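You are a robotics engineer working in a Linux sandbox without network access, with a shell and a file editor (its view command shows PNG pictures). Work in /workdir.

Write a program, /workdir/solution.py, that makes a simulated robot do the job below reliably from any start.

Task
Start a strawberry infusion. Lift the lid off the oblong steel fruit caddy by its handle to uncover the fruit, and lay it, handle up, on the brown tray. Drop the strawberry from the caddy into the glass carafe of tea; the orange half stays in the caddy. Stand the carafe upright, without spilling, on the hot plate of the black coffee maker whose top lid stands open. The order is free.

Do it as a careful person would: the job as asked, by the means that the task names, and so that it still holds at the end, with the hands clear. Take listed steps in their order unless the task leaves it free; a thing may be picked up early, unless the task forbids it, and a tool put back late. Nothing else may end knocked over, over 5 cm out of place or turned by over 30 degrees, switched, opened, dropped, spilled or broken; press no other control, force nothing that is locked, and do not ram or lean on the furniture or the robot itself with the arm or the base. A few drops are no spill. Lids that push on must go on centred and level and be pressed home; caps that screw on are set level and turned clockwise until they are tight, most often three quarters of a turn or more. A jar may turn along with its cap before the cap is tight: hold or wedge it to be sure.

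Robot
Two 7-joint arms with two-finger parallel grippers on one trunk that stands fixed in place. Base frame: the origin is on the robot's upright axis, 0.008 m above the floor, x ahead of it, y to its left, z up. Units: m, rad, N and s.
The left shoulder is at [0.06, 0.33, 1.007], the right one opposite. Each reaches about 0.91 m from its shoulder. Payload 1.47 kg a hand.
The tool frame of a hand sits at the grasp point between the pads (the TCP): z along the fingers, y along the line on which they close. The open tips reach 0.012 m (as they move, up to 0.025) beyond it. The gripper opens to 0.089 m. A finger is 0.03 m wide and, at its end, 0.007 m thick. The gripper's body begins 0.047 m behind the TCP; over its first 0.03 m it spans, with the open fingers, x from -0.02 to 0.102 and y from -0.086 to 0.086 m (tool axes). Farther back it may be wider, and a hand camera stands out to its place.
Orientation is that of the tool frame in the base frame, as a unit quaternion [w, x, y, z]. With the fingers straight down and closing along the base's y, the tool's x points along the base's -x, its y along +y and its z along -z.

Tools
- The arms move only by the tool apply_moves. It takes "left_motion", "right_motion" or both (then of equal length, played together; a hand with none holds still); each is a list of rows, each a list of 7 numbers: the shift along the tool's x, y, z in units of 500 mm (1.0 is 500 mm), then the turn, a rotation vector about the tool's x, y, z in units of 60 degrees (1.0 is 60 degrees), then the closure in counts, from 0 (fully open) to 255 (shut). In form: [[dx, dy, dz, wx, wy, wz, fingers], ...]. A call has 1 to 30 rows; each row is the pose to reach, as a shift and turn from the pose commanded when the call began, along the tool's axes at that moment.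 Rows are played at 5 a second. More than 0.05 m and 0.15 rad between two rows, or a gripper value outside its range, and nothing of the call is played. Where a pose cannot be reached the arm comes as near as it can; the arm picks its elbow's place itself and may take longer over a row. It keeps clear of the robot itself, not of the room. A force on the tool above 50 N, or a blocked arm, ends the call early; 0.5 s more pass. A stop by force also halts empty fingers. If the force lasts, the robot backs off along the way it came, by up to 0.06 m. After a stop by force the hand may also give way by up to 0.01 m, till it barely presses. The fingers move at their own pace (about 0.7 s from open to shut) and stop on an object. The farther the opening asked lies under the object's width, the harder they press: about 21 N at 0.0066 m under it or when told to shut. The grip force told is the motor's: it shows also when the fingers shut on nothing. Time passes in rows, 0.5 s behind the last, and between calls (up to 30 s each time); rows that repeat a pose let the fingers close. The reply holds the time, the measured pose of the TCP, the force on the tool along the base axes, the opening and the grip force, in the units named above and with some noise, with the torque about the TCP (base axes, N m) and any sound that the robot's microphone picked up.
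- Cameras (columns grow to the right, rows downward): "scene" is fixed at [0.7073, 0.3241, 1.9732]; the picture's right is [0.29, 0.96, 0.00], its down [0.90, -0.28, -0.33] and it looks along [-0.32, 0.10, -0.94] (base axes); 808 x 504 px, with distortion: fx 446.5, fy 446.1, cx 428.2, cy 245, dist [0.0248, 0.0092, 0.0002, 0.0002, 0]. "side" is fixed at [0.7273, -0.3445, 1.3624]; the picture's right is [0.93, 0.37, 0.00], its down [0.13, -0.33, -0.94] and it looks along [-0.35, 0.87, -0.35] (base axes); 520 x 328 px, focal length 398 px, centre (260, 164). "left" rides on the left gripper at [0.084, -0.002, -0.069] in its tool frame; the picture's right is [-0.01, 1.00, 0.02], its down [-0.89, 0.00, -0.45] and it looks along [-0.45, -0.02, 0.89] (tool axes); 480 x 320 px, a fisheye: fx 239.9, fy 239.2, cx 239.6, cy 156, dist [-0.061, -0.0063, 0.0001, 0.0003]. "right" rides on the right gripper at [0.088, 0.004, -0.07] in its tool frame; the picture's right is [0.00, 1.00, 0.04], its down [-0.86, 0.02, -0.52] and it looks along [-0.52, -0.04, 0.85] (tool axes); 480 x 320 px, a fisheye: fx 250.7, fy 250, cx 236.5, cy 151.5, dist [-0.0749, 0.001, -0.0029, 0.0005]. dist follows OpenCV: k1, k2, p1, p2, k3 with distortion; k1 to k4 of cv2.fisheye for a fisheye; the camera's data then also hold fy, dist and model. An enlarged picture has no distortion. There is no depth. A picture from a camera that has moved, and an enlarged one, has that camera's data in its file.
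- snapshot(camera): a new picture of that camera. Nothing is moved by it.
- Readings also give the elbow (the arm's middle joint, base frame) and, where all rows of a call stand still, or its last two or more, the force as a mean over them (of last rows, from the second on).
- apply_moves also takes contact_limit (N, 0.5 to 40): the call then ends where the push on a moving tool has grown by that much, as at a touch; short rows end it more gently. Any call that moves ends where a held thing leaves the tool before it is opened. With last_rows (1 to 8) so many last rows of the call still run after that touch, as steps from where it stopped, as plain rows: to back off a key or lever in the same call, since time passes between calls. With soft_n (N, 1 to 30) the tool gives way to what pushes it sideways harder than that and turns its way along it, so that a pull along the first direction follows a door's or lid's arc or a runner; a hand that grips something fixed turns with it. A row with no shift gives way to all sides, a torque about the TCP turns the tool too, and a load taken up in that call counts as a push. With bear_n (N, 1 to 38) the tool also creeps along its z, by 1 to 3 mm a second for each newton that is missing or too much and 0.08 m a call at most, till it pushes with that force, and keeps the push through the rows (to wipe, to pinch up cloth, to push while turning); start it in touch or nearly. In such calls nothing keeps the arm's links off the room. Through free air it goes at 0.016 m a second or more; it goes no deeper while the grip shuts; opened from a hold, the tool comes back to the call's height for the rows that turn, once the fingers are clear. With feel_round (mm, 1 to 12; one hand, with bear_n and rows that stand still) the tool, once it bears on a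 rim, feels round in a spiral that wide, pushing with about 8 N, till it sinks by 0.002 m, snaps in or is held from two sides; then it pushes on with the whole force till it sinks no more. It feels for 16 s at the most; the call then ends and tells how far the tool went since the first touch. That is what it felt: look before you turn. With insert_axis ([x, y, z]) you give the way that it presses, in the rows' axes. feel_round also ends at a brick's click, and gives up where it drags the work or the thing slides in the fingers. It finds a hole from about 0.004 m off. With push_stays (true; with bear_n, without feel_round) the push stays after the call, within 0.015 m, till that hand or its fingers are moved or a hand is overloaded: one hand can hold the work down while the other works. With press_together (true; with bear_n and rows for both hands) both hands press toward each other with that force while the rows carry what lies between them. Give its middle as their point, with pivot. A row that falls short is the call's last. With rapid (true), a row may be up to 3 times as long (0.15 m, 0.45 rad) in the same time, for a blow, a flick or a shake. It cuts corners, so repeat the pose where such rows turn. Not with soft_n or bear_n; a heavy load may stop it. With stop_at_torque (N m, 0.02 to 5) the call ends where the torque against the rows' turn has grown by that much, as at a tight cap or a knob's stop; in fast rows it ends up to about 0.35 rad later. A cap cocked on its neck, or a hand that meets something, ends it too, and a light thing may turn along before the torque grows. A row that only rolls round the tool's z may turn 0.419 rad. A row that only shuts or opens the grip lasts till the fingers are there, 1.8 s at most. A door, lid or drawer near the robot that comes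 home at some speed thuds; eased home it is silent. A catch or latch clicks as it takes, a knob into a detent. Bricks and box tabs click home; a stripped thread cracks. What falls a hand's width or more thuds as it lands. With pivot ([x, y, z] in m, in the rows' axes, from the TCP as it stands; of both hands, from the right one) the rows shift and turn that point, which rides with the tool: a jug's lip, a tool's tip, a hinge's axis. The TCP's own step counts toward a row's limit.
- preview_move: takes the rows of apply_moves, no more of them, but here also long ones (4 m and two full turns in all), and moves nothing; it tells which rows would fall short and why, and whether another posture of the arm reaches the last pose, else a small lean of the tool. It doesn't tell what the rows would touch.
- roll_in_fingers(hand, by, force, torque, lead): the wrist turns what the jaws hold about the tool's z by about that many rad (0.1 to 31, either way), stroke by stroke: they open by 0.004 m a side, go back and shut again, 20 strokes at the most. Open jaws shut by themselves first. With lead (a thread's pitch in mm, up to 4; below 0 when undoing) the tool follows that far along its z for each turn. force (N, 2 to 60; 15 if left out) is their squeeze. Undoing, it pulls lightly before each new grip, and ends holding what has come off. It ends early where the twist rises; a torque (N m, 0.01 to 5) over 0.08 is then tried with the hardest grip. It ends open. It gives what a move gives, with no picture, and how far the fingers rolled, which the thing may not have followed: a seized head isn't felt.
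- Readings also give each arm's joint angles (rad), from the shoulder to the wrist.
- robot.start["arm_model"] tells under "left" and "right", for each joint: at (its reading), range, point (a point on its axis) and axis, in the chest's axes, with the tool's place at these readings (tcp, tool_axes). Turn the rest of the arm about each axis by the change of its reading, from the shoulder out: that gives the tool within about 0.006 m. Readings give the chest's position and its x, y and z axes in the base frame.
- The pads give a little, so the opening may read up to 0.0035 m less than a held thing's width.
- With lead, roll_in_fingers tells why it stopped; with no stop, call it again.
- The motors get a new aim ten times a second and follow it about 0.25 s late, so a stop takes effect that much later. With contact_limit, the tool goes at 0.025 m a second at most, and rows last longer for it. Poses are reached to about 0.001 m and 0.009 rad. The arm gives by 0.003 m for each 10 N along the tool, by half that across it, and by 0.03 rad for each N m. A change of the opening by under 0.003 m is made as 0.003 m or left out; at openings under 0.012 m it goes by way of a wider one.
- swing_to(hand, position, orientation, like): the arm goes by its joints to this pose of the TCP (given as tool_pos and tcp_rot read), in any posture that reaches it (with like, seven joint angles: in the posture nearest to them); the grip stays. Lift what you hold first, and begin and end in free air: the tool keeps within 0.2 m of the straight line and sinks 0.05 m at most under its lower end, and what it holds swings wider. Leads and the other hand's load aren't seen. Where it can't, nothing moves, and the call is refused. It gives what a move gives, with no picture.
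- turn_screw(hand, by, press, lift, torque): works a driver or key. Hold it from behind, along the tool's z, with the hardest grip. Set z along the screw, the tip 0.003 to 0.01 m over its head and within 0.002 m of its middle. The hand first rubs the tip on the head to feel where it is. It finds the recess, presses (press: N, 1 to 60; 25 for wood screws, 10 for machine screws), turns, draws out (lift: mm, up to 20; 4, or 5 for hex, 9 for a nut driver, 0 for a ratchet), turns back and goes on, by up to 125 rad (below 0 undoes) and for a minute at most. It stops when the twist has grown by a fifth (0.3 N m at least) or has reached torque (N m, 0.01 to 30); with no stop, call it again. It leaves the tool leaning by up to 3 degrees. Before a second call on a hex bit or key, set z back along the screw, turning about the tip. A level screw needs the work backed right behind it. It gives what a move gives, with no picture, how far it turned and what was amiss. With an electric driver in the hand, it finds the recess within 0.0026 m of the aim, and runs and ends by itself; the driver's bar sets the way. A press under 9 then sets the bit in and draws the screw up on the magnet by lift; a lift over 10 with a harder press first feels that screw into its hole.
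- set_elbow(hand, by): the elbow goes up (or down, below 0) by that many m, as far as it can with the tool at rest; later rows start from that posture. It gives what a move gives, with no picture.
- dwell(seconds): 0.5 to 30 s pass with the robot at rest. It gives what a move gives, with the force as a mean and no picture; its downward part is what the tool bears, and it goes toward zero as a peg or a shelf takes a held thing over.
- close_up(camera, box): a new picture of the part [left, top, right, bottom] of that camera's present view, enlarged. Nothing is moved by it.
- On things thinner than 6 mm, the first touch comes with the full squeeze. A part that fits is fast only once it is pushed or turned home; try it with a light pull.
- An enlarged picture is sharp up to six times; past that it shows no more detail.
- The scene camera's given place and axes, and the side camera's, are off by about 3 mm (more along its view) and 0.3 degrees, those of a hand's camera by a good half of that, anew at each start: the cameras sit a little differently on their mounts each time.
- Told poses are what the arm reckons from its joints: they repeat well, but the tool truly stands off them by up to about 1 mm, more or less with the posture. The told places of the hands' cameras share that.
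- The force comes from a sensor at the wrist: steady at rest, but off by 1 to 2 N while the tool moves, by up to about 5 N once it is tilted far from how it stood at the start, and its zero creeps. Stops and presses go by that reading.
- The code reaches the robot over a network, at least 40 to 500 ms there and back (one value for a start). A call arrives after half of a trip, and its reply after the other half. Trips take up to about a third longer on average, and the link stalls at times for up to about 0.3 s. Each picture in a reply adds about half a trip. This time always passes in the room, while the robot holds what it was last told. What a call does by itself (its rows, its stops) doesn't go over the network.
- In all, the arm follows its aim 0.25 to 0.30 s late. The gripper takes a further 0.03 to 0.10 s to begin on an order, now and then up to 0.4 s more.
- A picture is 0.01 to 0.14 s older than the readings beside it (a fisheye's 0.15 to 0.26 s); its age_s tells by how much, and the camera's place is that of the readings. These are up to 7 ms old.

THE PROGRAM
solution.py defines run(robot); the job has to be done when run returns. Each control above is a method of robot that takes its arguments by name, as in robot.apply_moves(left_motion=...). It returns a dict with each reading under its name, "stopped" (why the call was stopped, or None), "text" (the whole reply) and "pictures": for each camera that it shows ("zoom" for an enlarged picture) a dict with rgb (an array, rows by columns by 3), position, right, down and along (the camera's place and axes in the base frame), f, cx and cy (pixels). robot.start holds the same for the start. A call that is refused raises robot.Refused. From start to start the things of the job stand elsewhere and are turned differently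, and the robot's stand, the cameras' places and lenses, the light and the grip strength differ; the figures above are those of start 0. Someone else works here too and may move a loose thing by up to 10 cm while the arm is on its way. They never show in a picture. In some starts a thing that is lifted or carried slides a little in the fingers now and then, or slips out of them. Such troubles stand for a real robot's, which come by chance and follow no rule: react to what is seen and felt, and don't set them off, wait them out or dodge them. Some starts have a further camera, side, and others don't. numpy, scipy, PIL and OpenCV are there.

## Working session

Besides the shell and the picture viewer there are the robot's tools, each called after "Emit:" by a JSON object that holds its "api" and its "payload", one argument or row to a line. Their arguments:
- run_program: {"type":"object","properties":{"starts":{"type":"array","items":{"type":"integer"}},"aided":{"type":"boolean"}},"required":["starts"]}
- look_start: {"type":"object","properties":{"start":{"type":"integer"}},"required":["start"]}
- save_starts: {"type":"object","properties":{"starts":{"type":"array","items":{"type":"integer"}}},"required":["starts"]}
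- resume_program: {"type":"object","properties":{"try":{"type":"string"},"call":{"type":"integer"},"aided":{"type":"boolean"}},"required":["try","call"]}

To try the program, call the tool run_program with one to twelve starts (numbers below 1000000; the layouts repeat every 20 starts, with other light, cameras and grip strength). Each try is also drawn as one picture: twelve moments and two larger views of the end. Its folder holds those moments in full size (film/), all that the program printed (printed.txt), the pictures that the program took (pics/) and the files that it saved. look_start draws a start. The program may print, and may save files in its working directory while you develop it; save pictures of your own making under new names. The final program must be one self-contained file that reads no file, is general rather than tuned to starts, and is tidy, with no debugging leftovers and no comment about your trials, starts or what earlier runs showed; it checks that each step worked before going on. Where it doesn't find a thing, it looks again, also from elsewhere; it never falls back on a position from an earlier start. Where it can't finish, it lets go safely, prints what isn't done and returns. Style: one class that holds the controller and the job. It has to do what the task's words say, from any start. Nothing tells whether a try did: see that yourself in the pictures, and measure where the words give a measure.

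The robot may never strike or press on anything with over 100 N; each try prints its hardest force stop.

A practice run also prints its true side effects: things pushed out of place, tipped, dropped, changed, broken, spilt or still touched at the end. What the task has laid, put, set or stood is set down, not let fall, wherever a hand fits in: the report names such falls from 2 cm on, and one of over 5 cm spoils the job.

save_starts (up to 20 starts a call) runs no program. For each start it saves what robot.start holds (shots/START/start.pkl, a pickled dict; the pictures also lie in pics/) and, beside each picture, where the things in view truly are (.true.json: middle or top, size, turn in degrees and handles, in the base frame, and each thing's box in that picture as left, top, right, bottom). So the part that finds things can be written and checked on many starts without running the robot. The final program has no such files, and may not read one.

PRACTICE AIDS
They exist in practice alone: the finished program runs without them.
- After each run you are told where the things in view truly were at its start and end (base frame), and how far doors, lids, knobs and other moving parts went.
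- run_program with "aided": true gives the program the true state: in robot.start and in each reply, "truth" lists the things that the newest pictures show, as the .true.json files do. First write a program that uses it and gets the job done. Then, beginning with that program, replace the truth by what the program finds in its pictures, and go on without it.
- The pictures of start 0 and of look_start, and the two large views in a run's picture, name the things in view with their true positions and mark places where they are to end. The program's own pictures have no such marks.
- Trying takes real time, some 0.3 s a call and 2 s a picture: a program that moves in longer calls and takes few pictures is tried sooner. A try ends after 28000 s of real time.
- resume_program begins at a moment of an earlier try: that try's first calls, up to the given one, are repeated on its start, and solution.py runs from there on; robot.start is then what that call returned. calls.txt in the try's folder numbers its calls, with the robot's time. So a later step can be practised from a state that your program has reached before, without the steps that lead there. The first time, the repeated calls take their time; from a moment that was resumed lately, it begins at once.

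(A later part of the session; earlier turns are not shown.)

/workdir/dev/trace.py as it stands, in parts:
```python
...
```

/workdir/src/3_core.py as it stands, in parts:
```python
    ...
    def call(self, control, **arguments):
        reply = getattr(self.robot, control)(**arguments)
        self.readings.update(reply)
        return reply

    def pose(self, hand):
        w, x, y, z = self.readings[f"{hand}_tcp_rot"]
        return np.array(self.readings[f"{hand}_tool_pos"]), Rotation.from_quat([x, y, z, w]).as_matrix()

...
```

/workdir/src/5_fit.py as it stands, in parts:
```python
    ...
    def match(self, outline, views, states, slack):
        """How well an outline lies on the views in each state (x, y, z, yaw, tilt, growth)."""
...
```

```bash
        hand, way = hands[best], ways[best]
        if too_far[best]:
            self.stage_carafe(hands[0], hand)
            return False
        held = (self.places["strawberry"][:3] + self.BERRY[2] * UP - way[-1][0]) @ way[-1][1]
        hover, low = self.plan_drop(hand, way[0], held)
        self.take_strawberry(hand, way, opening)
        for _ in range(4):
            self.carry([hover], speed=0.12)
            seen, score = self.fit("carafe", [self.picture(hand)], self.places["carafe"], 0.12, 50 * DEG)
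            if score < 0.3:
                break
            if self.apart(seen, self.places["carafe"]) < 0.013:
                self.carry([low], slack=0.012, speed=0.025, contact_limit=4)
                self.load.lift_out = 0.04
                self.release()
                return False
            self.places["carafe"] = seen
            hover, low = self.plan_drop(hand, hover, held)
        raise RuntimeError("the carafe's mouth is not under the strawberry")

    # ------------------------------------------------------------------ the job

    def achieve(self, step, rounds):
        """Repeat a step until it finds its work done; tell whether it did."""
        for _ in range(rounds):
            try:
                try:
                    if step():
                        return True
                finally:
                    self.let_go()
            except (RuntimeError, self.robot.Refused) as trouble:
                print(f"Trouble: {trouble}.")
        return False

    def run(self):
        steps = {"laying the lid on the tray": (self.lay_lid, 6),
                 "dropping the strawberry into the carafe": (self.drop_strawberry, 7),
                 "standing the carafe on the hot plate": (self.stand_carafe, 9)}
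        surveyed = self.achieve(self.survey, 2)
        undone = [name for name, step in steps.items() if not (surveyed and self.achieve(*step))]
        for hand in self.HANDS:
            self.rest(hand)
        print(f"Not done: {'; '.join(undone)}." if undone else "The infusion is started.")

EOF
sed -i 's/^    PLATE_HEIGHT = /    APPROACH = 0.055             # length of the straight way in to a handle\n    LIFT = 0.027                 # of the carafe over the counter while it is carried\n    PLATE_HEIGHT = /' src/1_head.py
cat > dev/tail.py <<'EOF'

def run(robot):
    Infusion(robot).run()
EOF
cat > dev/trace.py <<'EOF'

import pickle, time, builtins
np.set_printoptions(precision=3,suppress=True,linewidth=200)
LINES=[]
def say(*a): LINES.append(' '.join(map(str,a)))
def print(*a): say('##',*a); builtins.print(*a)
NAMES={'maker':'front coffee maker hot plate','lid':'pan lid','tray':'serving tray','carafe':'coffee carafe','caddy':'food pan','orange':'orange half','strawberry':'strawberry'}
class Dev(Infusion):
    def __init__(s,robot):
        s.T={}; s.log=[]; s.upd(robot.start); super().__init__(robot)
    def true(s,kind):
        t=s.T.get(NAMES.get(kind))
        if not t: return None
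        a=t['yaw']*DEG
        if kind=='maker': return np.r_[np.array(t['top'])-0.034*UP,a+np.pi/2,0]
        p=np.array(t['centre']); p[2]=t['foot_top_z'][0]
        if kind=='carafe': a+=np.pi; p-=0.023*s.heading(a)
        if kind=='tray': a-=np.pi/2
        return np.r_[p,a,t['tilt']*DEG]
    def upd(s,r):
        for t in r.get('truth') or []:
            o=s.T.get(t['name'])
            if o and 'centre' in t and np.linalg.norm(np.subtract(t['centre'],o['centre']))>0.005 and not (s.load and s.load.kind in t['name']) and not (t['name']=='strawberry' and 'strawberry' in s.handled):
                say('## MOVED',s.readings['time_s'],t['name'],(1000*np.subtract(t['centre'],o['centre'])).round(),t['yaw']-o['yaw'],'hands',[round(float(np.linalg.norm(s.pose(h)[0]-o['centre'])),2) for h in s.HANDS])
            s.T[t['name']]=t
    def call(s,control,**kw):
        try: r=super().call(control,**kw)
        except s.robot.Refused as e: say('## REFUSED',control,e); raise
        s.upd(r); h=kw.get('hand') or ('left' if 'left_motion' in kw else 'right')
        if control in('swing_to','apply_moves'):
            say('  .%.1f'%r['time_s'],control[:5],h[0],len(kw.get(h+'_motion',[])),s.pose(h)[0],'F',r[h+'_contact_force'],'gap',s.gap(h),r[h+'_gripper_force'],'q',s.joints(h).round(2),('dq %.2f'%np.abs(s.joints(h)-kw['like']).max()) if 'like' in kw else '')
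        if r['stopped']: say('  STOP',r['stopped'][:75])
        for k in r:
            if 'reach' in k or 'sound' in k or 'hear' in k: say('  NOTE',k,r[k])
        return r
    def rec(s,tag,views,**kw):
        s.log.append(dict(tag=tag,views=[{k:(cv2.imencode('.png',x)[1] if k=='rgb' else x) for k,x in v.items() if k in ('rgb','position','right','down','along','f','fy','cx','cy','dist','model')} for v in views],T=dict(s.T),poses={h:s.pose(h) for h in s.HANDS},opening=dict(s.opening),places={k:v.copy() for k,v in s.places.items()},fixtures=s.fixtures,counter=s.counter,joints={h:s.joints(h) for h in s.HANDS},**kw))
    def judged(s,kind,views,r,args):
        how='scene' if views[0]['position'][2]>1.8 else 'near' if views[0].get('model')=='fisheye' else 'close'
        t=s.true(kind); e=None
        if t is not None:
            a=s.heading(t[3]); x=1000*(r[0][:3]-t[:3]); e=np.r_[x@a,x@np.cross(UP,a),x[2],s.wrap(r[0][3]-t[3],np.pi*(1 if kind in('lid','tray','caddy') else 2))/DEG].round(1)
        say('fit',kind,how,r[0],'score %.2f'%r[1],'err',e); s.rec(kind+' '+how,views,place=r[0].copy(),score=r[1],err=e,args=args); return r
    def fit(s,kind,views,*a): return s.judged(kind,views,super().fit(kind,views,*a),a)
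    def fit_strawberry(s,views,*a): return s.judged('strawberry',views,super().fit_strawberry(views,*a),a)
    def strawberry_in_tea(s,v): r=super().strawberry_in_tea(v); say('tea %.2f'%r); return r
    def state(s,tag):
        l=s.load; t=s.true(l.kind); p,R=s.pose(l.hand)
        say(tag,l.kind,'gap',s.gap(l.hand),'grip',s.grip_force(l.hand),*(['tcp',(1000*(p-t[:3])@s.turn(UP,t[3])).round(1),'tilt',round(t[4]/DEG),'z',round(1000*(t[2]-s.true('maker')[2])),'off',(1000*s.to_local(s.true('maker'),t[:3])[:2]).round()] if t is not None else []))
    def carafe_sag(s): r=super().carafe_sag(); s.state('sag %.1f'%(r/DEG)); return r
    def carry(s,*a,**k):
        s.state('carry from'); super().carry(*a,**k)
    def set_down(s): s.state('set_down'); super().set_down()
    def release(s): s.state('release'); super().release()
    def feel_to(s,*a): r=super().feel_to(*a); say('feel %.4f'%r); return r
    def cheapest(s,cost,what): say('plan',what,'%.2f'%np.min(cost),np.argmin(cost)); return super().cheapest(cost,what)
    def plan_docking(s,h,starts):
        r=super().plan_docking(h,starts)
        if len(starts)==1: say('plan dock',r[0][0].round(2))
        return r
def run(robot):
    d=Dev(robot)
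    try: d.run()
    except Exception:
        import traceback; print('CRASH',traceback.format_exc())
    finally: pickle.dump(d.log,open('log.pkl','wb')); say('cpu',time.process_time()); open('trace.txt','w').write('\n'.join(LINES)+'\n')
EOF
cat > dev/build.sh <<'EOF'
# build.sh [final | extra dev file]
cd /workdir
if [ "$1" = final ]; then cat src/*.py dev/tail.py > solution.py; else cat src/*.py dev/trace.py $1 > solution.py; fi
python3 -c "import solution"; python3 -m pyflakes solution.py 2>/dev/null
EOF
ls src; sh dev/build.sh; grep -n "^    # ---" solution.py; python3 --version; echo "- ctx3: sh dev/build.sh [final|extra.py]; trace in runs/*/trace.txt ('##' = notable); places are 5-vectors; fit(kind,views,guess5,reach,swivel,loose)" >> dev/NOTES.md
```

```text
1_head.py
3_core.py
4_see.py
5_fit.py
5b_fruit.py
5c_find.py
6_job.py
94:    # ------------------------------------------------------------------ geometry
153:    # ------------------------------------------------------------------ planning
267:    # ------------------------------------------------------------------ moving
405:    # ------------------------------------------------------------------ cameras
495:    # ------------------------------------------------------------------ fitting outlines
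631:    # ------------------------------------------------------------------ finding fruit
688:    # ------------------------------------------------------------------ finding things
795:    # ------------------------------------------------------------------ holding things
892:    # ------------------------------------------------------------------ the lid
945:    # ------------------------------------------------------------------ the carafe
1069:    # ------------------------------------------------------------------ the strawberry
1177:    # ------------------------------------------------------------------ the job
Python 3.13.15
```

Emit:
{"api": "run_program", "payload": {
  "starts": [33,34],
  "aided": true
}}

```text
start 33: the program ran to its end; ended at 273 s after 177 calls; force stops 0; side effects: none; picture: runs/016_start33/film.png
truly, at the start (base frame, m): pan lid middle [0.623, -0.024, 0.967], turned 8.0 degrees; serving tray middle [0.896, -0.099, 0.859], turned 89.0 degrees; coffee carafe middle [0.655, 0.266, 0.917], turned -123.0 degrees; front coffee maker hot plate top [0.888, 0.315, 0.884], turned -100.0 degrees; food pan middle [0.619, -0.016, 0.9], turned 7.0 degrees
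truly, at the end (base frame, m): pan lid middle [0.892, -0.104, 0.876], turned -3.0 degrees; serving tray middle [0.896, -0.099, 0.859], turned 89.0 degrees; strawberry middle [0.916, 0.298, 0.906], turned 126.0 degrees; coffee carafe middle [0.863, 0.323, 0.951], turned -24.0 degrees; front coffee maker hot plate top [0.888, 0.315, 0.884], turned -100.0 degrees
truly, parts that move: front coffee maker switch turns from 0 (shut) to 44 (open) degrees: -0 at the start, -0 to -0 on the way, -0 at the end; middle coffee maker lid turns from 0 (shut) to 100 (open) degrees: -0 at the start, -0 to -0 on the way, -0 at the end; middle coffee maker switch turns from 0 (shut) to 44 (open) degrees: -0 at the start, -0 to -0 on the way, -0 at the end; front coffee maker lid turns from 0 (shut) to 100 (open) degrees: 100 at the start, 100 to 100 on the way, 100 at the end; microwave door turns from 0 (shut) to 95 (open) degrees: 0 at the start, 0 to 0 on the way, 0 at the end; microwave counter left sliding door slides from 0 (shut) to 354 (open) mm: 0 at the start, 0 to 0 on the way, 0 at the end
The infusion is started.

start 34: the program ran to its end; ended at 259 s after 166 calls; force stops 0; side effects: none; picture: runs/016_start34/film.png
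truly, at the start (base frame, m): pan lid middle [0.494, 0.434, 0.987], turned 45.0 degrees; serving tray middle [0.717, 0.634, 0.878], turned 136.0 degrees; coffee carafe middle [0.164, 0.694, 0.937], turned -112.0 degrees; front coffee maker hot plate top [0.369, 0.861, 0.904], turned -48.0 degrees
truly, at the end (base frame, m): pan lid middle [0.716, 0.633, 0.896], turned 46.0 degrees; serving tray middle [0.717, 0.634, 0.878], turned 136.0 degrees; strawberry middle [0.356, 0.885, 0.925], turned -91.0 degrees; coffee carafe middle [0.346, 0.85, 0.971], turned 27.0 degrees; front coffee maker hot plate top [0.369, 0.861, 0.904], turned -48.0 degrees
truly, parts that move: front coffee maker switch turns from 0 (shut) to 44 (open) degrees: -0 at the start, -0 to -0 on the way, -0 at the end; middle coffee maker lid turns from 0 (shut) to 100 (open) degrees: -0 at the start, -0 to -0 on the way, -0 at the end; middle coffee maker switch turns from 0 (shut) to 44 (open) degrees: -0 at the start, -0 to -0 on the way, -0 at the end; front coffee maker lid turns from 0 (shut) to 100 (open) degrees: 100 at the start, 100 to 100 on the way, 100 at the end; microwave door turns from 0 (shut) to 95 (open) degrees: 0 at the start, 0 to 0 on the way, 0 at the end; microwave counter left sliding door slides from 0 (shut) to 354 (open) mm: 0 at the start, 0 to 0 on the way, 0 at the end
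The infusion is started.
```

```bash
cd /workdir; grep -v "^  \." runs/016_start33/trace.txt | sed 's/\[[^]]*\] score/score/' | cut -c1-130
```

```text
fit maker scene score 1.12 err [ 3.5  0.3 10.  -0.3]
fit carafe scene score 0.79 err [-0.1 -6.8 10.   0.4]
fit lid scene score 0.83 err [ 5.5 -2.4 12.  -0.2]
fit tray scene score 0.79 err [ 0.8 -4.5 10.  -0.8]
fit shut maker scene score 0.20 err None
fit shut maker scene score 0.54 err None
plan to look closely 2.26 8
fit fingers close score 0.61 err None
fit fingers close score 0.62 err None
fit carafe close score 0.89 err [-3.6  0.6  2.1 -0.7]
plan to look closely 2.53 8
fit fingers close score 0.57 err None
fit fingers close score 0.55 err None
fit maker close score 0.93 err [-1.2 -1.6  0.3  0.6]
fit maker scene score 1.07 err [5.9 3.3 0.3 1.3]
fit tray scene score 0.80 err [-6.4 -6.3  0.3 -0.8]
plan to look closely 2.22 14
fit fingers close score 0.75 err None
fit fingers close score 0.68 err None
fit lid close score 0.83 err [-1.6 -0.1  2.7 -0.1]
plan to take the lid to the tray 0.96 57
fit lid near score 0.56 err [ 2.  -6.7  2.7  0.4]
feel 0.0000
carry from lid gap 0.008 grip 20.9 tcp [-9.1  0.2 43.1] tilt 0 z 98 off [-202. -380.]
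carry from lid gap 0.0076 grip 21.0 tcp [-9.5  0.1 44.6] tilt 1 z 115 off [-191. -453.]
set_down lid gap 0.0076 grip 21.4 tcp [-8.6 -0.3 44.1] tilt 0 z 23 off [  77. -412.]
  STOP stopped in row 11 (right hand): the force on the tool changed by as much as
release lid gap 0.0076 grip 21.1 tcp [-8.5 -0.1 42.8] tilt 0 z 8 off [  77. -412.]
fit tray scene score 0.79 err [-6.3 -6.3  0.3 -0.8]
plan to look closely 3.99 136
fit fingers close score 0.65 err None
fit fingers close score 0.66 err None
fit lid close score 0.37 err [185.4  30.   67.1   1. ]
fit lid close score 0.98 err [-1.1 -0.4  2.4  0.5]
fit lid close score 0.47 err [41.4  1.1 21.9  0.2]
fit lid close score 0.98 err [-1.1 -0.4  2.4  0.5]
plan to look closely 2.26 12
fit carafe close score 0.84 err [-3.4  1.7  4.1 -0.8]
plan to look closely 2.23 12
fit caddy close score 0.53 err [-1.7 -3.2  1.7 -0.2]
fit strawberry close score 0.95 err [ 0.1 -1.8  2.2  4.9]
plan to the strawberry 0.65 0
plan to the carafe's mouth 0.31 182
fit strawberry near score 0.90 err [ 0.8  0.4  2.2 -4.8]
feel 0.0000
feel 0.0000
  STOP stopped in row 2 (left hand): the held thing left the tool; the commanded p
carry from strawberry gap 0.0316 grip 4.3 tcp [ 0.7 -3.6 31.6] tilt 0 z 4 off [-232. -336.]
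carry from strawberry gap 0.0316 grip 3.6 tcp [ 0.5 -3.5 31.6] tilt 0 z 5 off [-232. -336.]
carry from strawberry gap 0.0316 grip 3.5 tcp [ 0.4 -3.3 31. ] tilt 0 z 9 off [-232. -336.]
carry from strawberry gap 0.0316 grip 4.1 tcp [ 0.8 -3.  31.2] tilt 0 z 12 off [-231. -336.]
carry from strawberry gap 0.0316 grip 4.1 tcp [ 0.6 -3.3 31.4] tilt 0 z 174 off [-235. -338.]
fit carafe near score 0.84 err [-5.7  0.5  2.2 -0.4]
carry from strawberry gap 0.0316 grip 4.0 tcp [ 1.8 -4.  32.3] tilt 4 z 188 off [-236. -110.]
release strawberry gap 0.0316 grip 3.7 tcp [ 2.1 -3.3 32.6] tilt 4 z 139 off [-236. -111.]
  NOTE heard thud
plan to look closely 2.21 10
fit carafe close score 0.86 err [-3.4  0.8  1.9 -0.7]
tea 0.67
tea 0.61
plan to look closely 2.31 16
fit carafe close score 0.86 err [-0.4  1.3  1.4 -0.8]
plan dock [inf inf inf inf inf inf inf]
plan to turn the carafe 0.49 1
fit carafe near score 0.87 err [-0.5  0.1  1.7 -0.6]
feel 0.0000
carry from carafe gap 0.0132 grip 20.8 tcp [ 70.7  -0.9 116.7] tilt 0 z 0 off [-231. -110.]
sag 9.1 carafe gap 0.0132 grip 20.9 tcp [ 69.9  -0.5 118. ] tilt 1 z 25 off [-231. -109.]
carry from carafe gap 0.0132 grip 20.9 tcp [ 69.9  -0.5 118. ] tilt 1 z 25 off [-231. -109.]
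set_down carafe gap 0.0132 grip 20.2 tcp [ 69.4   0.  119. ] tilt 1 z 25 off [-231.   36.]
  STOP stopped in row 16 (left hand): the force on the tool changed by as much as 
release carafe gap 0.0132 grip 21.1 tcp [ 70.4  -0.9 116.9] tilt 0 z 0 off [-229.   36.]
plan to look closely 2.24 12
fit carafe close score 0.86 err [ 0.4  1.4  1.7 -0.5]
fit carafe close score 0.86 err [ 0.4  1.4  1.7 -0.5]
plan dock [ inf 0.3  0.24 0.8   inf  inf  inf]
fit carafe near score 0.56 err [ 3.3 -1.1  1.7  1.3]
feel 0.0000
carry from carafe gap 0.0136 grip 21.1 tcp [ 77.8  -0.4 117.9] tilt 0 z 0 off [-229.   36.]
sag 5.1 carafe gap 0.0136 grip 20.5 tcp [ 76.5  -0.5 123.1] tilt 2 z 23 off [-231.   35.]
carry from carafe gap 0.0136 grip 20.5 tcp [ 76.5  -0.5 123.1] tilt 2 z 23 off [-231.   35.]
sag -3.0 carafe gap 0.0136 grip 20.4 tcp [ 75.4   0.  124.6] tilt 3 z 21 off [-191.   22.]
carry from carafe gap 0.0136 grip 20.4 tcp [ 75.4   0.  124.6] tilt 3 z 21 off [-191.   22.]
sag 5.6 carafe gap 0.0136 grip 21.0 tcp [ 74.9  -1.1 125.2] tilt 3 z 43 off [-193.   22.]
carry from carafe gap 0.0136 grip 21.0 tcp [ 74.9  -1.1 125.2] tilt 3 z 43 off [-193.   22.]
set_down carafe gap 0.0136 grip 20.3 tcp [ 75.4  -0.1 124.5] tilt 3 z 33 off [-6. -0.]
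  STOP stopped in row 5 (left hand): the force on the tool changed by as much as w
release carafe gap 0.0136 grip 21.0 tcp [ 77.8  -0.6 118.1] tilt 0 z 34 off [-4. -2.]
plan to look closely 2.71 56
fit carafe close score 0.52 err [-0.4  1.8 -1.2 -1.4]
fit carafe close score 0.52 err [-0.4  1.8 -1.1 -1.4]
## The infusion is started.
cpu 33.27506456
```

View /workdir/runs/016_start33/film.png

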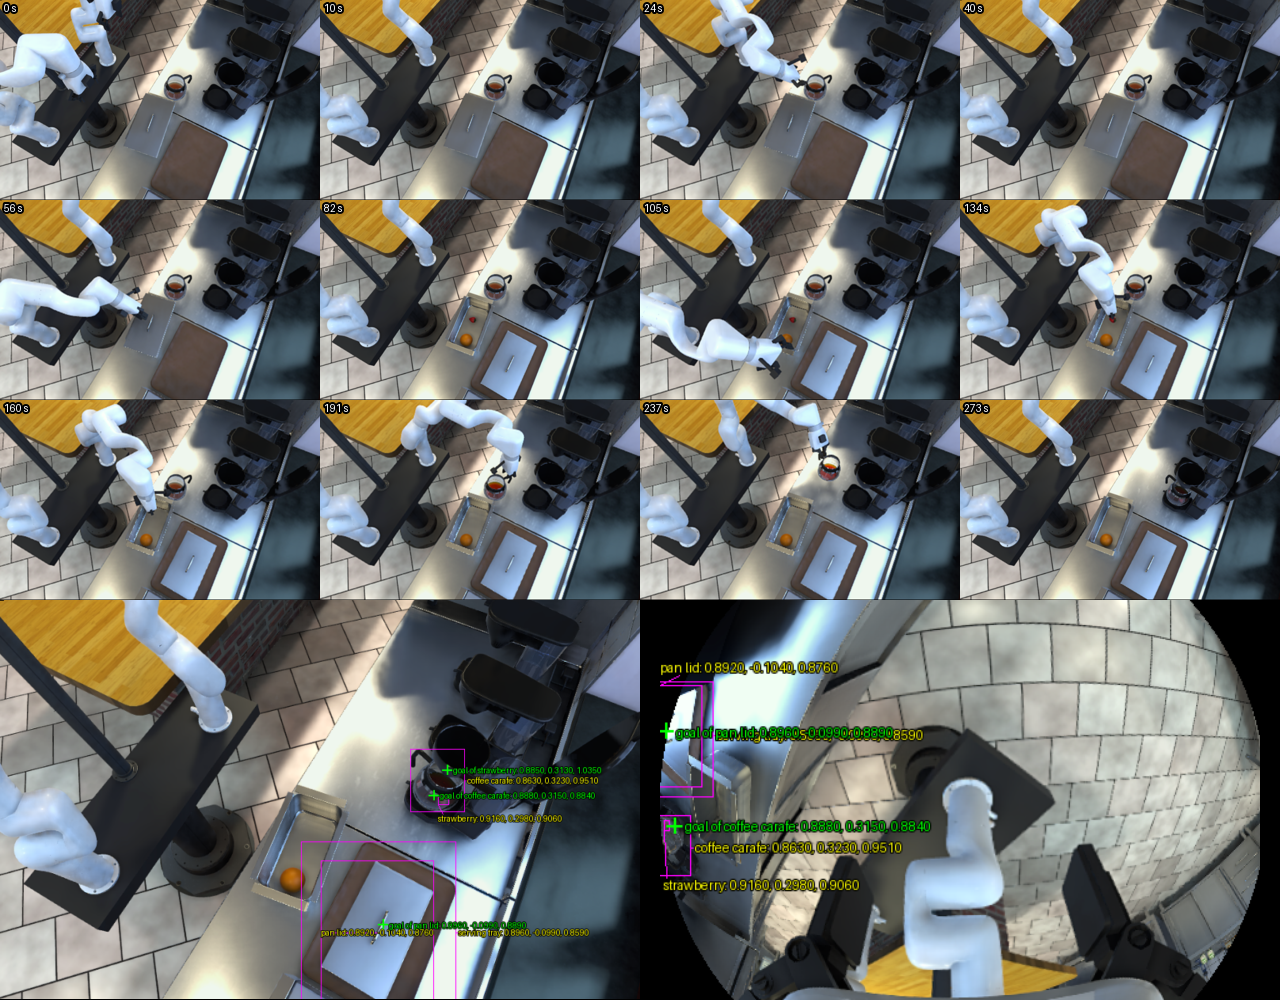

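```bash
cd /workdir && cat > dev/x1.py <<'EOF'
class Dev(Dev):
    def wrench(s,h):
        r=super().wrench(h); q=s.call('dwell',seconds=2.0); say('wrench',r.ravel().round(3),(np.array([q[h+'_contact_force'],q[h+'_torque']])@s.pose(h)[1]).ravel().round(3)); return r
EOF
cat > dev/sum.py <<'EOF'
import sys,glob,re,numpy as np
np.set_printoptions(precision=1,suppress=True,linewidth=200)
D=sorted(sum((glob.glob('/workdir/runs/%s_*'%p) for p in sys.argv[1].split(',')),[])); F={}
for d in D:
    try: L=open(d+'/trace.txt').read().split('\n')
    except FileNotFoundError: continue
    odd=[l[3:110] for l in L if l.startswith('##') and 'infusion is started' not in l]
    if odd: print(d.split('/')[-1],' | '.join(odd))
    prev=None
    for l in L:
        m=re.match(r'fit ([a-z ]+) \[.*score (\S+) err (.*)',l)
        if not m: prev=None; continue
        row=[float(m[2])]+([float(x) for x in m[3][1:-1].split()] if m[3]!='None' else [np.nan]*4)+[d.split('start')[-1]]
        if prev==m[1] and 'fingers' not in l: F[m[1]][-1]=max(F[m[1]][-1],row)
        else: F.setdefault(m[1],[]).append(row)
        prev=m[1]
if len(sys.argv)>2:
  for k in sorted(F):
    A=np.array([r[:5] for r in F[k]]); E=A[~np.isnan(A[:,1]),1:]
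    print('%-17s'%k,len(A),'score %.2f(%s) %.2f'%(A[:,0].min(),F[k][A[:,0].argmin()][5],np.median(A[:,0])),*(['med',np.median(E,0),'sd',1.48*np.median(abs(E-np.median(E,0)),0),'max',abs(E).max(0)] if len(E) else []))
EOF
sh dev/build.sh dev/x1.py
```

```text
(no output)
```

Emit:
{"api": "run_program", "payload": {
  "starts": [27,31,42,38,40,44,45,46],
  "aided": true
}}

```text
start 27: the program ran to its end; ended at 439 s after 243 calls; force stops 0; side effects: none; picture: runs/017_start27/film.png
truly, at the start (base frame, m): pan lid middle [0.604, -0.122, 0.977], turned -9.0 degrees; serving tray middle [0.914, -0.195, 0.869], turned 88.0 degrees; coffee carafe middle [0.672, 0.191, 0.927], turned -25.0 degrees; front coffee maker hot plate top [0.886, 0.205, 0.894], turned -100.0 degrees
truly, at the end (base frame, m): pan lid middle [0.893, -0.2, 0.887], turned -3.0 degrees; serving tray middle [0.914, -0.195, 0.869], turned 88.0 degrees; strawberry middle [0.895, 0.167, 0.915], turned 46.0 degrees; coffee carafe middle [0.862, 0.215, 0.961], turned -27.0 degrees; front coffee maker hot plate top [0.886, 0.205, 0.894], turned -100.0 degrees
truly, parts that move: front coffee maker switch turns from 0 (shut) to 44 (open) degrees: -0 at the start, -0 to -0 on the way, -0 at the end; middle coffee maker lid turns from 0 (shut) to 100 (open) degrees: -0 at the start, -0 to -0 on the way, -0 at the end; middle coffee maker switch turns from 0 (shut) to 44 (open) degrees: -0 at the start, -0 to -0 on the way, -0 at the end; front coffee maker lid turns from 0 (shut) to 100 (open) degrees: 100 at the start, 100 to 100 on the way, 100 at the end; microwave door turns from 0 (shut) to 95 (open) degrees: 0 at the start, 0 to 0 on the way, 0 at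 the end; microwave counter left sliding door slides from 0 (shut) to 354 (open) mm: 0 at the start, 0 to 0 on the way, 0 at the end
Trouble: the strawberry slipped out of the fingers.
Trouble: something is in the way of the carafe.
Trouble: the carafe tips in the fingers.
The infusion is started.

start 31: the program ran to its end; ended at 370 s after 224 calls; force stops 0; side effects: strawberry broken; picture: runs/017_start31/film.png
truly, at the start (base frame, m): pan lid middle [0.589, -0.157, 0.985], turned -14.0 degrees; serving tray middle [0.877, -0.195, 0.878], turned 87.0 degrees; coffee carafe middle [0.611, 0.256, 0.936], turned -157.0 degrees; front coffee maker hot plate top [0.874, 0.205, 0.902], turned -102.0 degrees; food pan middle [0.586, -0.155, 0.918], turned -13.0 degrees
truly, at the end (base frame, m): pan lid middle [0.88, -0.196, 0.896], turned -4.0 degrees; serving tray middle [0.877, -0.195, 0.878], turned 87.0 degrees; strawberry middle [0.889, 0.222, 0.923], turned -57.0 degrees; coffee carafe middle [0.848, 0.196, 0.97], turned 20.0 degrees; front coffee maker hot plate top [0.874, 0.205, 0.902], turned -102.0 degrees
truly, parts that move: front coffee maker switch turns from 0 (shut) to 44 (open) degrees: -0 at the start, -0 to -0 on the way, -0 at the end; middle coffee maker lid turns from 0 (shut) to 100 (open) degrees: -0 at the start, -0 to -0 on the way, -0 at the end; middle coffee maker switch turns from 0 (shut) to 44 (open) degrees: -0 at the start, -0 to -0 on the way, -0 at the end; front coffee maker lid turns from 0 (shut) to 100 (open) degrees: 100 at the start, 100 to 100 on the way, 100 at the end; microwave door turns from 0 (shut) to 95 (open) degrees: 0 at the start, 0 to 0 on the way, 0 at the end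; microwave counter left sliding door slides from 0 (shut) to 354 (open) mm: 0 at the start, 0 to 0 on the way, 0 at the end
Trouble: the carafe tips in the fingers.
The infusion is started.

start 42: the program ran to its end; ended at 316 s after 188 calls; force stops 0; side effects: none; picture: runs/017_start42/film.png
truly, at the start (base frame, m): pan lid middle [0.642, -0.096, 0.984], turned 4.0 degrees; serving tray middle [0.915, -0.138, 0.876], turned 93.0 degrees; coffee carafe middle [0.672, 0.224, 0.935], turned -112.0 degrees; front coffee maker hot plate top [0.889, 0.271, 0.901], turned -99.0 degrees
truly, at the end (base frame, m): pan lid middle [0.886, -0.132, 0.894], turned 2.0 degrees; serving tray middle [0.915, -0.138, 0.876], turned 93.0 degrees; strawberry middle [0.916, 0.27, 0.921], turned 169.0 degrees; coffee carafe middle [0.865, 0.281, 0.969], turned -25.0 degrees; front coffee maker hot plate top [0.889, 0.271, 0.901], turned -99.0 degrees
truly, parts that move: front coffee maker switch turns from 0 (shut) to 44 (open) degrees: -0 at the start, -0 to -0 on the way, -0 at the end; middle coffee maker lid turns from 0 (shut) to 100 (open) degrees: -0 at the start, -0 to -0 on the way, -0 at the end; middle coffee maker switch turns from 0 (shut) to 44 (open) degrees: -0 at the start, -0 to -0 on the way, -0 at the end; front coffee maker lid turns from 0 (shut) to 100 (open) degrees: 100 at the start, 100 to 100 on the way, 100 at the end; microwave door turns from 0 (shut) to 95 (open) degrees: 0 at the start, 0 to 0 on the way, 0 at the end; microwave counter left sliding door slides from 0 (shut) to 354 (open) mm: 0 at the start, 0 to 0 on the way, 0 at the end; back coffee maker switch turns from 0 (shut) to 44 (open) degrees: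 -0 at the start, -0 to -0 on the way, -0 at the end
The infusion is started.

start 38: the program ran to its end; ended at 806 s after 435 calls; force stops 0; side effects: something was spilt; picture: runs/017_start38/film.png
truly, at the start (base frame, m): pan lid middle [0.604, -0.146, 0.97], turned 11.0 degrees; serving tray middle [0.906, -0.187, 0.863], turned 87.0 degrees; coffee carafe middle [0.675, 0.148, 0.921], turned -170.0 degrees; front coffee maker hot plate top [0.891, 0.21, 0.887], turned -100.0 degrees; food pan middle [0.61, -0.143, 0.903], turned 12.0 degrees
truly, at the end (base frame, m): pan lid middle [0.866, -0.184, 0.88], turned -4.0 degrees; serving tray middle [0.906, -0.187, 0.863], turned 87.0 degrees; strawberry middle [0.7, 0.336, 0.872], turned -47.0 degrees; coffee carafe middle [0.664, 0.335, 0.921], turned -40.0 degrees; front coffee maker hot plate top [0.891, 0.21, 0.887], turned -101.0 degrees
truly, parts that move: front coffee maker switch turns from 0 (shut) to 44 (open) degrees: -0 at the start, -0 to -0 on the way, -0 at the end; middle coffee maker lid turns from 0 (shut) to 100 (open) degrees: -0 at the start, -0 to -0 on the way, -0 at the end; middle coffee maker switch turns from 0 (shut) to 44 (open) degrees: -0 at the start, -0 to -0 on the way, -0 at the end; front coffee maker lid turns from 0 (shut) to 100 (open) degrees: 100 at the start, 100 to 100 on the way, 100 at the end; microwave door turns from 0 (shut) to 95 (open) degrees: 0 at the start, 0 to 0 on the way, 0 at the end; microwave counter left sliding door slides from 0 (shut) to 354 (open) mm: 0 at the start, 0 to 0 on the way, 0 at the end; back coffee maker switch turns from 0 (shut) to 44 (open) degrees: -0 at the start, -0 to -0 on the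 way, -0 at the end; back coffee maker lid turns from 0 (shut) to 100 (open) degrees: -0 at the start, -0 to -0 on the way, -0 at the end
Trouble: the carafe tips in the fingers.
Trouble: something is in the way of the carafe.
Trouble: the carafe tips in the fingers.
Trouble: the carafe tips in the fingers.
Trouble: the carafe tips in the fingers.
Trouble: something is in the way of the carafe.
Trouble: the carafe tips in the fingers.
Trouble: the carafe tips in the fingers.
Not done: standing the carafe on the hot plate.

start 40: the program ran to its end; ended at 274 s after 153 calls; force stops 0; side effects: none; picture: runs/017_start40/film.png
truly, at the start (base frame, m): pan lid middle [0.546, 0.37, 0.968], turned 53.0 degrees; serving tray middle [0.745, 0.606, 0.861], turned 141.0 degrees; coffee carafe middle [0.181, 0.671, 0.919], turned -57.0 degrees; front coffee maker hot plate top [0.412, 0.822, 0.885], turned -49.0 degrees
truly, at the end (base frame, m): pan lid middle [0.746, 0.604, 0.878], turned 51.0 degrees; serving tray middle [0.745, 0.606, 0.861], turned 141.0 degrees; strawberry middle [0.394, 0.82, 0.905], turned -76.0 degrees; coffee carafe middle [0.388, 0.808, 0.953], turned 24.0 degrees; front coffee maker hot plate top [0.412, 0.822, 0.885], turned -49.0 degrees
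truly, parts that move: front coffee maker switch turns from 0 (shut) to 44 (open) degrees: -0 at the start, -0 to -0 on the way, -0 at the end; middle coffee maker lid turns from 0 (shut) to 100 (open) degrees: -0 at the start, -0 to -0 on the way, -0 at the end; middle coffee maker switch turns from 0 (shut) to 44 (open) degrees: -0 at the start, -0 to -0 on the way, -0 at the end; front coffee maker lid turns from 0 (shut) to 100 (open) degrees: 100 at the start, 100 to 100 on the way, 100 at the end; microwave door turns from 0 (shut) to 95 (open) degrees: 0 at the start, 0 to 0 on the way, 0 at the end; microwave counter left sliding door slides from 0 (shut) to 354 (open) mm: 0 at the start, 0 to 0 on the way, 0 at the end; back coffee maker switch turns from 0 (shut) to 44 (open) degrees: -0 at the start, -0 to -0 on the way, -0 at the end; back coffee maker lid turns from 0 (shut) to 100 (open) degrees: -0 at the start, -0 to -0 on the way, -0 at the end
The infusion is started.

start 44: the program ran to its end; ended at 359 s after 219 calls; force stops 0; side effects: none; picture: runs/017_start44/film.png
truly, at the start (base frame, m): pan lid middle [0.594, -0.076, 0.968], turned 0.0 degrees; serving tray middle [0.902, -0.09, 0.86], turned 98.0 degrees; coffee carafe middle [0.607, 0.455, 0.918], turned 179.0 degrees; front coffee maker hot plate top [0.845, 0.305, 0.885], turned -95.0 degrees; microwave door middle [0.789, -0.51, 0.999], turned to 0.0 degrees (shut 0.0, open 95.0)
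truly, at the end (base frame, m): pan lid middle [0.87, -0.094, 0.878], turned 7.0 degrees; serving tray middle [0.902, -0.09, 0.86], turned 98.0 degrees; strawberry middle [0.863, 0.323, 0.906], turned -144.0 degrees; coffee carafe middle [0.82, 0.313, 0.952], turned -21.0 degrees; front coffee maker hot plate top [0.845, 0.305, 0.885], turned -95.0 degrees
truly, parts that move: microwave door turns from 0 (shut) to 95 (open) degrees: 0 at the start, 0 to 0 on the way, 0 at the end; middle coffee maker lid turns from 0 (shut) to 100 (open) degrees: -0 at the start, -0 to -0 on the way, -0 at the end; middle coffee maker switch turns from 0 (shut) to 44 (open) degrees: -0 at the start, -0 to -0 on the way, -0 at the end; front coffee maker switch turns from 0 (shut) to 44 (open) degrees: -0 at the start, -0 to -0 on the way, -0 at the end; front coffee maker lid turns from 0 (shut) to 100 (open) degrees: 100 at the start, 100 to 100 on the way, 100 at the end; microwave counter left sliding door slides from 0 (shut) to 354 (open) mm: 0 at the start, 0 to 0 on the way, 0 at the end; back coffee maker lid turns from 0 (shut) to 100 (open) degrees: -0 at the start, -0 to -0 on the way, -0 at the end; back coffee maker switch turns from 0 (shut) to 44 (open) degrees: -0 at the start, -0 to -0 on the way, -0 at the end
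Trouble: the carafe tips in the fingers.
The infusion is started.

start 45: the program ran to its end; ended at 303 s after 153 calls; force stops 0; side effects: none; picture: runs/017_start45/film.png
truly, at the start (base frame, m): pan lid middle [0.534, 0.397, 0.977], turned 43.0 degrees; serving tray middle [0.745, 0.599, 0.87], turned 138.0 degrees; coffee carafe middle [0.151, 0.711, 0.927], turned -3.0 degrees; front coffee maker hot plate top [0.432, 0.845, 0.894], turned -51.0 degrees; food pan middle [0.533, 0.405, 0.91], turned 43.0 degrees
truly, at the end (base frame, m): pan lid middle [0.745, 0.603, 0.887], turned 49.0 degrees; serving tray middle [0.745, 0.599, 0.87], turned 138.0 degrees; strawberry middle [0.432, 0.859, 0.914], turned -145.0 degrees; coffee carafe middle [0.408, 0.833, 0.961], turned 26.0 degrees; front coffee maker hot plate top [0.432, 0.845, 0.894], turned -51.0 degrees
truly, parts that move: front coffee maker switch turns from 0 (shut) to 44 (open) degrees: -0 at the start, -0 to -0 on the way, -0 at the end; middle coffee maker lid turns from 0 (shut) to 100 (open) degrees: -0 at the start, -0 to -0 on the way, -0 at the end; middle coffee maker switch turns from 0 (shut) to 44 (open) degrees: -0 at the start, -0 to -0 on the way, -0 at the end; front coffee maker lid turns from 0 (shut) to 100 (open) degrees: 100 at the start, 100 to 100 on the way, 100 at the end; microwave door turns from 0 (shut) to 95 (open) degrees: 0 at the start, 0 to 0 on the way, 0 at the end; microwave counter left sliding door slides from 0 (shut) to 354 (open) mm: 0 at the start, 0 to 0 on the way, 0 at the end; back coffee maker switch turns from 0 (shut) to 44 (open) degrees: -0 at the start, -0 to -0 on the way, -0 at the end
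The infusion is started.

start 46: the program ran to its end; ended at 319 s after 181 calls; force stops 0; side effects: none; picture: runs/017_start46/film.png
truly, at the start (base frame, m): pan lid middle [0.448, 0.414, 0.972], turned 62.0 degrees; serving tray middle [0.706, 0.622, 0.865], turned 141.0 degrees; coffee carafe middle [0.054, 0.724, 0.923], turned 163.0 degrees; front coffee maker hot plate top [0.367, 0.846, 0.889], turned -48.0 degrees; food pan middle [0.457, 0.416, 0.905], turned 63.0 degrees
truly, at the end (base frame, m): pan lid middle [0.707, 0.616, 0.883], turned 51.0 degrees; serving tray middle [0.706, 0.622, 0.865], turned 141.0 degrees; strawberry middle [0.382, 0.862, 0.911], turned 147.0 degrees; coffee carafe middle [0.365, 0.821, 0.957], turned 88.0 degrees; front coffee maker hot plate top [0.367, 0.846, 0.889], turned -48.0 degrees
truly, parts that move: middle coffee maker switch turns from 0 (shut) to 44 (open) degrees: -0 at the start, -0 to -0 on the way, -0 at the end; middle coffee maker lid turns from 0 (shut) to 100 (open) degrees: -0 at the start, -0 to -0 on the way, -0 at the end; front coffee maker switch turns from 0 (shut) to 44 (open) degrees: -0 at the start, -0 to -0 on the way, -0 at the end; front coffee maker lid turns from 0 (shut) to 100 (open) degrees: 100 at the start, 100 to 100 on the way, 100 at the end; microwave door turns from 0 (shut) to 95 (open) degrees: 0 at the start, 0 to 0 on the way, 0 at the end; microwave counter left sliding door slides from 0 (shut) to 354 (open) mm: 0 at the start, 0 to 0 on the way, 0 at the end
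Trouble: the carafe tips in the fingers.
The infusion is started.
```

```bash
cd /workdir; python3 dev/sum.py 016,017 x
```

```text
017_start27 Trouble: the strawberry slipped out of the fingers. | Trouble: something is in the way of the carafe. | Trouble: the carafe tips in the fingers.
017_start31 Trouble: the carafe tips in the fingers.
017_start38 Trouble: the carafe tips in the fingers. | Trouble: something is in the way of the carafe. | Trouble: the carafe tips in the fingers. | Trouble: the carafe tips in the fingers. | MOVED 593.8 coffee carafe [ 31. -35.  -1.] -1.0 hands [0.09, 1.04] | MOVED 595.8 coffee carafe [10. -9. -1.] -1.0 hands [0.17, 1.03] | Trouble: the carafe tips in the fingers. | Trouble: something is in the way of the carafe. | Trouble: the carafe tips in the fingers. | Trouble: the carafe tips in the fingers. | Not done: standing the carafe on the hot plate.
017_start44 Trouble: the carafe tips in the fingers.
017_start46 Trouble: the carafe tips in the fingers.
caddy close       10 score 0.49(46) 0.52 med [-0.6 -0.5  0.4 -0.2] sd [0.6 0.8 1.1 0.2] max [1.7 3.2 1.9 0.5]
carafe close      68 score 0.51(31) 0.86 med [-0.6  0.6  1.6 -0.2] sd [1.4 0.7 0.6 0.6] max [3.6 3.7 5.2 2. ]
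carafe near       38 score 0.48(31) 0.60 med [ 1.6  0.1  1.9 -0.3] sd [6.  1.7 0.4 2.2] max [15.3  6.7  3.5 15.4]
carafe scene      10 score 0.70(42) 0.81 med [-2.6 -1.1  2.5  0.6] sd [6.4 3.3 9.6 1. ] max [ 7.3  6.8 10.   2.6]
fingers close     64 score 0.55(33) 0.66
lid close         20 score 0.67(27) 0.86 med [-1.1  0.1  2.3 -0.1] sd [1.3 0.8 1.  0.2] max [2.2 1.8 3.5 0.7]
lid near          10 score 0.49(44) 0.53 med [ 0.6 -0.4  1.2  0.3] sd [1.3 1.8 0.4 0.4] max [2.  6.7 2.7 1.9]
lid scene         10 score 0.74(34) 0.85 med [ 1.9 -2.9  4.   0.1] sd [4.5 5.1 9.6 0.3] max [ 5.7  7.9 12.   1.1]
maker close       10 score 0.93(33) 0.98 med [-1.  -1.1  1.2  0.3] sd [0.7 0.7 1.  1.3] max [2.7 2.1 3.2 1.7]
maker scene       20 score 0.86(40) 0.98 med [-1.1  0.5  1.2  0.1] sd [3.9 4.5 1.9 1. ] max [ 9.6 11.6 10.   5.4]
shut maker scene  10 score 0.50(27) 0.61
strawberry close  10 score 0.91(40) 0.94 med [ 0.6 -1.9  2.2  7.8] sd [0.7 0.9 0.7 4. ] max [ 1.5  3.6  3.5 13.9]
strawberry near   10 score 0.83(40) 0.89 med [ 2.2 -0.2  2.2  0.1] sd [1.  1.  0.7 2.2] max [3.3 1.3 3.5 5. ]
tray scene        30 score 0.79(33) 0.85 med [-2.4 -1.9  1.1  0.1] sd [3.  3.5 1.3 0.4] max [10.   7.6 10.   0.8]
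```

```bash
cd /workdir && cat > dev/cara.sh <<'EOF'
grep -E "carafe gap|^##|STOP.*left the" $1/trace.txt | awk '/^carry from/ && last ~ /^sag/ {last=$0; next} {last=$0; print}' | sed 's/carafe gap [0-9.]* //; s/Trouble: //' | cut -c1-90
EOF
sh dev/cara.sh runs/017_start38; echo; sh dev/cara.sh runs/017_start27 | head -22
```

```text
carry from grip 22.2 tcp [ -1.8  44.  134.5] tilt 0 z 0 off [-226. -103.]
sag 7.0 grip 21.4 tcp [ -0.3  42.4 141.4] tilt 3 z 18 off [-229. -101.]
set_down grip 21.7 tcp [  0.8  36.8 153.9] tilt 8 z 6 off [-235.   28.]
sag -2.9 grip 21.5 tcp [  0.9  36.9 153.9] tilt 8 z 6 off [-235.   28.]
release grip 21.0 tcp [  0.3  43.4 140.4] tilt 1 z -1 off [-232.   34.]
carry from grip 22.4 tcp [ 77.4   0.3 118.7] tilt 0 z 0 off [-232.   33.]
sag 3.8 grip 21.7 tcp [ 76.9   0.1 118.7] tilt 0 z 26 off [-234.   33.]
sag 10.8 grip 21.7 tcp [ 67.2   0.7 150.1] tilt 0 z 0 off [-196.   49.]
sag 37.2 grip 22.1 tcp [ 59.5  -0.2 167.9] tilt 8 z -3 off [-203.   53.]
set_down grip 22.1 tcp [ 59.5  -0.2 167.9] tilt 8 z -3 off [-203.   53.]
sag 42.6 grip 22.2 tcp [ 59.5  -0.2 167.9] tilt 8 z -3 off [-203.   53.]
sag 40.1 grip 22.0 tcp [ 67.1  -0.5 150.9] tilt 0 z 0 off [-246.   79.]
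sag 37.7 grip 22.1 tcp [ 68.2   1.2 151.2] tilt 0 z 0 off [-259.   89.]
release grip 17.4 tcp [ 79.2   0.2 156.5] tilt 0 z 0 off [-265.   91.]
## the carafe tips in the fingers.
carry from grip 21.9 tcp [ 80.8   0.7 118.8] tilt 0 z 0 off [-265.   91.]
sag 0.0 grip 22.3 tcp [ 66.1   0.  147.9] tilt 14 z -2 off [-277.   98.]
sag -3.7 grip 22.4 tcp [ 66.   -1.1 147.7] tilt 14 z -2 off [-198.   53.]
sag -5.5 grip 21.9 tcp [ 65.6  -0.2 147.7] tilt 14 z 21 off [-199.   53.]
set_down grip 21.7 tcp [ 40.9  -0.2 174. ] tilt 36 z -10 off [-116.   36.]
sag 16.9 grip 22.1 tcp [ 40.    0.1 175.4] tilt 37 z -7 off [-221.   62.]
sag 27.5 grip 22.0 tcp [ 40.2   0.1 174.2] tilt 37 z -10 off [-221.   62.]
release grip 22.0 tcp [ 79.7  -0.1 117.7] tilt 0 z 0 off [-246.   76.]
## something is in the way of the carafe.
carry from grip 21.8 tcp [ 80.    0.2 118.8] tilt 0 z 0 off [-246.   76.]
sag 4.2 grip 21.8 tcp [ 73.4   0.4 134.1] tilt 7 z 12 off [-251.   79.]
sag 5.5 grip 21.8 tcp [ 74.    0.2 133.5] tilt 7 z 12 off [-193.   45.]
sag 33.4 grip 21.5 tcp [ 41.5  -0.3 173.4] tilt 35 z -4 off [-220.   61.]
set_down grip 21.5 tcp [ 41.5  -0.3 173.4] tilt 35 z -4 off [-220.   61.]
sag 28.9 grip 22.3 tcp [ 42.2   0.3 173.5] tilt 35 z -4 off [-219.   61.]
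release grip 21.7 tcp [ 80.1   0.  117.1] tilt 0 z 0 off [-249.   77.]
## the carafe tips in the fingers.
carry from grip 22.3 tcp [ 81.9  -0.6 119.1] tilt 0 z 0 off [-250.   75.]
sag 13.9 grip 21.7 tcp [ 75.3  -0.6 133. ] tilt 6 z 13 off [-257.   79.]
set_down grip 21.7 tcp [ 75.3  -0.6 133. ] tilt 6 z 13 off [-257.   79.]
release grip 21.5 tcp [ 81.7  -0.5 118.4] tilt 0 z 0 off [-251.   76.]
## the carafe tips in the fingers.
carry from grip 21.5 tcp [ 83.2  -0.4 119.5] tilt 0 z 0 off [-252.   76.]
sag 42.0 grip 22.1 tcp [ 73.6   0.3 145.2] tilt 0 z 0 off [-260.   81.]
set_down grip 22.1 tcp [ 73.6   0.3 145.2] tilt 0 z 0 off [-260.   81.]
sag 43.7 grip 22.1 tcp [ 73.4   0.3 145. ] tilt 0 z 0 off [-260.   81.]
sag 36.5 grip 21.9 tcp [ 81.9  -1.6 151.5] tilt 9 z -12 off [-270.   91.]
release grip 22.4 tcp [ 99.6  -4.1 153.3] tilt 35 z -42 off [-277.   90.]
## MOVED 593.8 coffee carafe [ 31. -35.  -1.] -1.0 hands [0.09, 1.04]
## MOVED 595.8 coffee carafe [10. -9. -1.] -1.0 hands [0.17, 1.03]
## the carafe tips in the fingers.
carry from grip 22.0 tcp [ 84.5  -0.3 118.7] tilt 0 z 0 off [-229.   53.]
sag 1.3 grip 21.6 tcp [ 76.4  -0.5 138.1] tilt 8 z 8 off [-235.   57.]
sag -1.7 grip 21.4 tcp [ 75.3  -0.1 139.6] tilt 9 z 7 off [-195.   47.]
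sag 1.8 grip 21.3 tcp [ 75.   -0.3 141.7] tilt 10 z 27 off [-194.   47.]
set_down grip 21.8 tcp [ 35.7  -0.3 180.3] tilt 44 z -12 off [-130.   44.]
sag 41.1 grip 21.1 tcp [ 34.   -0.6 180.9] tilt 45 z -12 off [-230.   66.]
sag 37.2 grip 21.9 tcp [ 47.3  -1.1 175.9] tilt 34 z -11 off [-250.   80.]
release grip 22.3 tcp [ 84.7   0.2 112.5] tilt 0 z 0 off [-275.   93.]
## something is in the way of the carafe.
carry from grip 22.3 tcp [ 83.  -0. 119.] tilt 0 z 0 off [-275.   92.]
sag 9.3 grip 21.5 tcp [ 77.3   0.4 133.6] tilt 6 z 12 off [-281.   95.]
sag 16.8 grip 21.8 tcp [ 75.    0.2 136.9] tilt 8 z 9 off [-195.   47.]
set_down grip 21.8 tcp [ 75.    0.2 136.9] tilt 8 z 9 off [-195.   47.]
release grip 21.9 tcp [ 83.3   0.3 118.7] tilt 0 z 0 off [-188.   43.]
## the carafe tips in the fingers.
carry from grip 21.8 tcp [ 83.5   0.1 118.7] tilt 0 z 0 off [-189.   43.]
sag 43.2 grip 21.3 tcp [ 73.9   0.6 147.2] tilt 0 z 0 off [-198.   47.]
set_down grip 21.3 tcp [ 73.9   0.6 147.2] tilt 0 z 0 off [-198.   47.]
sag 45.7 grip 21.8 tcp [ 73.7  -0.2 147.3] tilt 0 z 0 off [-198.   47.]
sag 39.8 grip 21.7 tcp [ 74.9  -0.1 146.6] tilt 0 z 0 off [-213.   58.]
release grip 21.8 tcp [ 80.5  -0.3 150.9] tilt 6 z -8 off [-224.   67.]
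## the carafe tips in the fingers.
## Not done: standing the carafe on the hot plate.

  STOP stopped in row 5 (right hand): the held thing left the tool; the commanded 
## the strawberry slipped out of the fingers.
carry from grip 27.8 tcp [ 78.5   0.3 120.2] tilt 0 z 0 off [-186.  -57.]
sag -2.3 grip 27.9 tcp [ 77.5   1.4 121.1] tilt 0 z 27 off [-186.  -57.]
sag -8.4 grip 28.3 tcp [ 57.8   0.1 155.3] tilt 18 z -6 off [-207.   34.]
sag 4.2 grip 27.8 tcp [ 56.2  -0.  158.9] tilt 20 z 9 off [-209.   35.]
set_down grip 27.9 tcp [ 52.3  -1.2 164.2] tilt 24 z 7 off [-115.   20.]
sag 15.6 grip 27.7 tcp [ 50.2  -1.  167.3] tilt 25 z 1 off [-215.   36.]
sag 27.2 grip 27.6 tcp [ 51.6  -1.7 166.1] tilt 25 z -10 off [-214.   35.]
release grip 28.2 tcp [ 76.6   0.8 118.9] tilt 0 z 0 off [-238.   45.]
## something is in the way of the carafe.
carry from grip 27.8 tcp [ 76.7   1.  118.9] tilt 0 z 0 off [-238.   44.]
sag -11.8 grip 27.9 tcp [ 76.1  -0.1 119.9] tilt 0 z 26 off [-239.   44.]
sag 38.5 grip 27.3 tcp [ 65.1   1.3 150.5] tilt 0 z 0 off [-198.   34.]
set_down grip 27.3 tcp [ 65.1   1.3 150.5] tilt 0 z 0 off [-198.   34.]
sag 24.7 grip 27.8 tcp [ 64.8   1.2 150.6] tilt 0 z 0 off [-199.   34.]
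sag 33.7 grip 28.1 tcp [ 65.8   1.3 150.4] tilt 0 z 0 off [-214.   39.]
release grip 28.2 tcp [ 68.8   1.1 153.3] tilt 2 z -3 off [-228.   44.]
## the carafe tips in the fingers.
carry from grip 27.6 tcp [ 78.9   1.3 119. ] tilt 0 z 0 off [-227.   42.]
sag 1.7 grip 27.4 tcp [ 79.2   1.  119.5] tilt 0 z 26 off [-227.   42.]
sag 1.8 grip 28.3 tcp [ 79.    0.5 119.4] tilt 1 z 26 off [-189.   29.]
```

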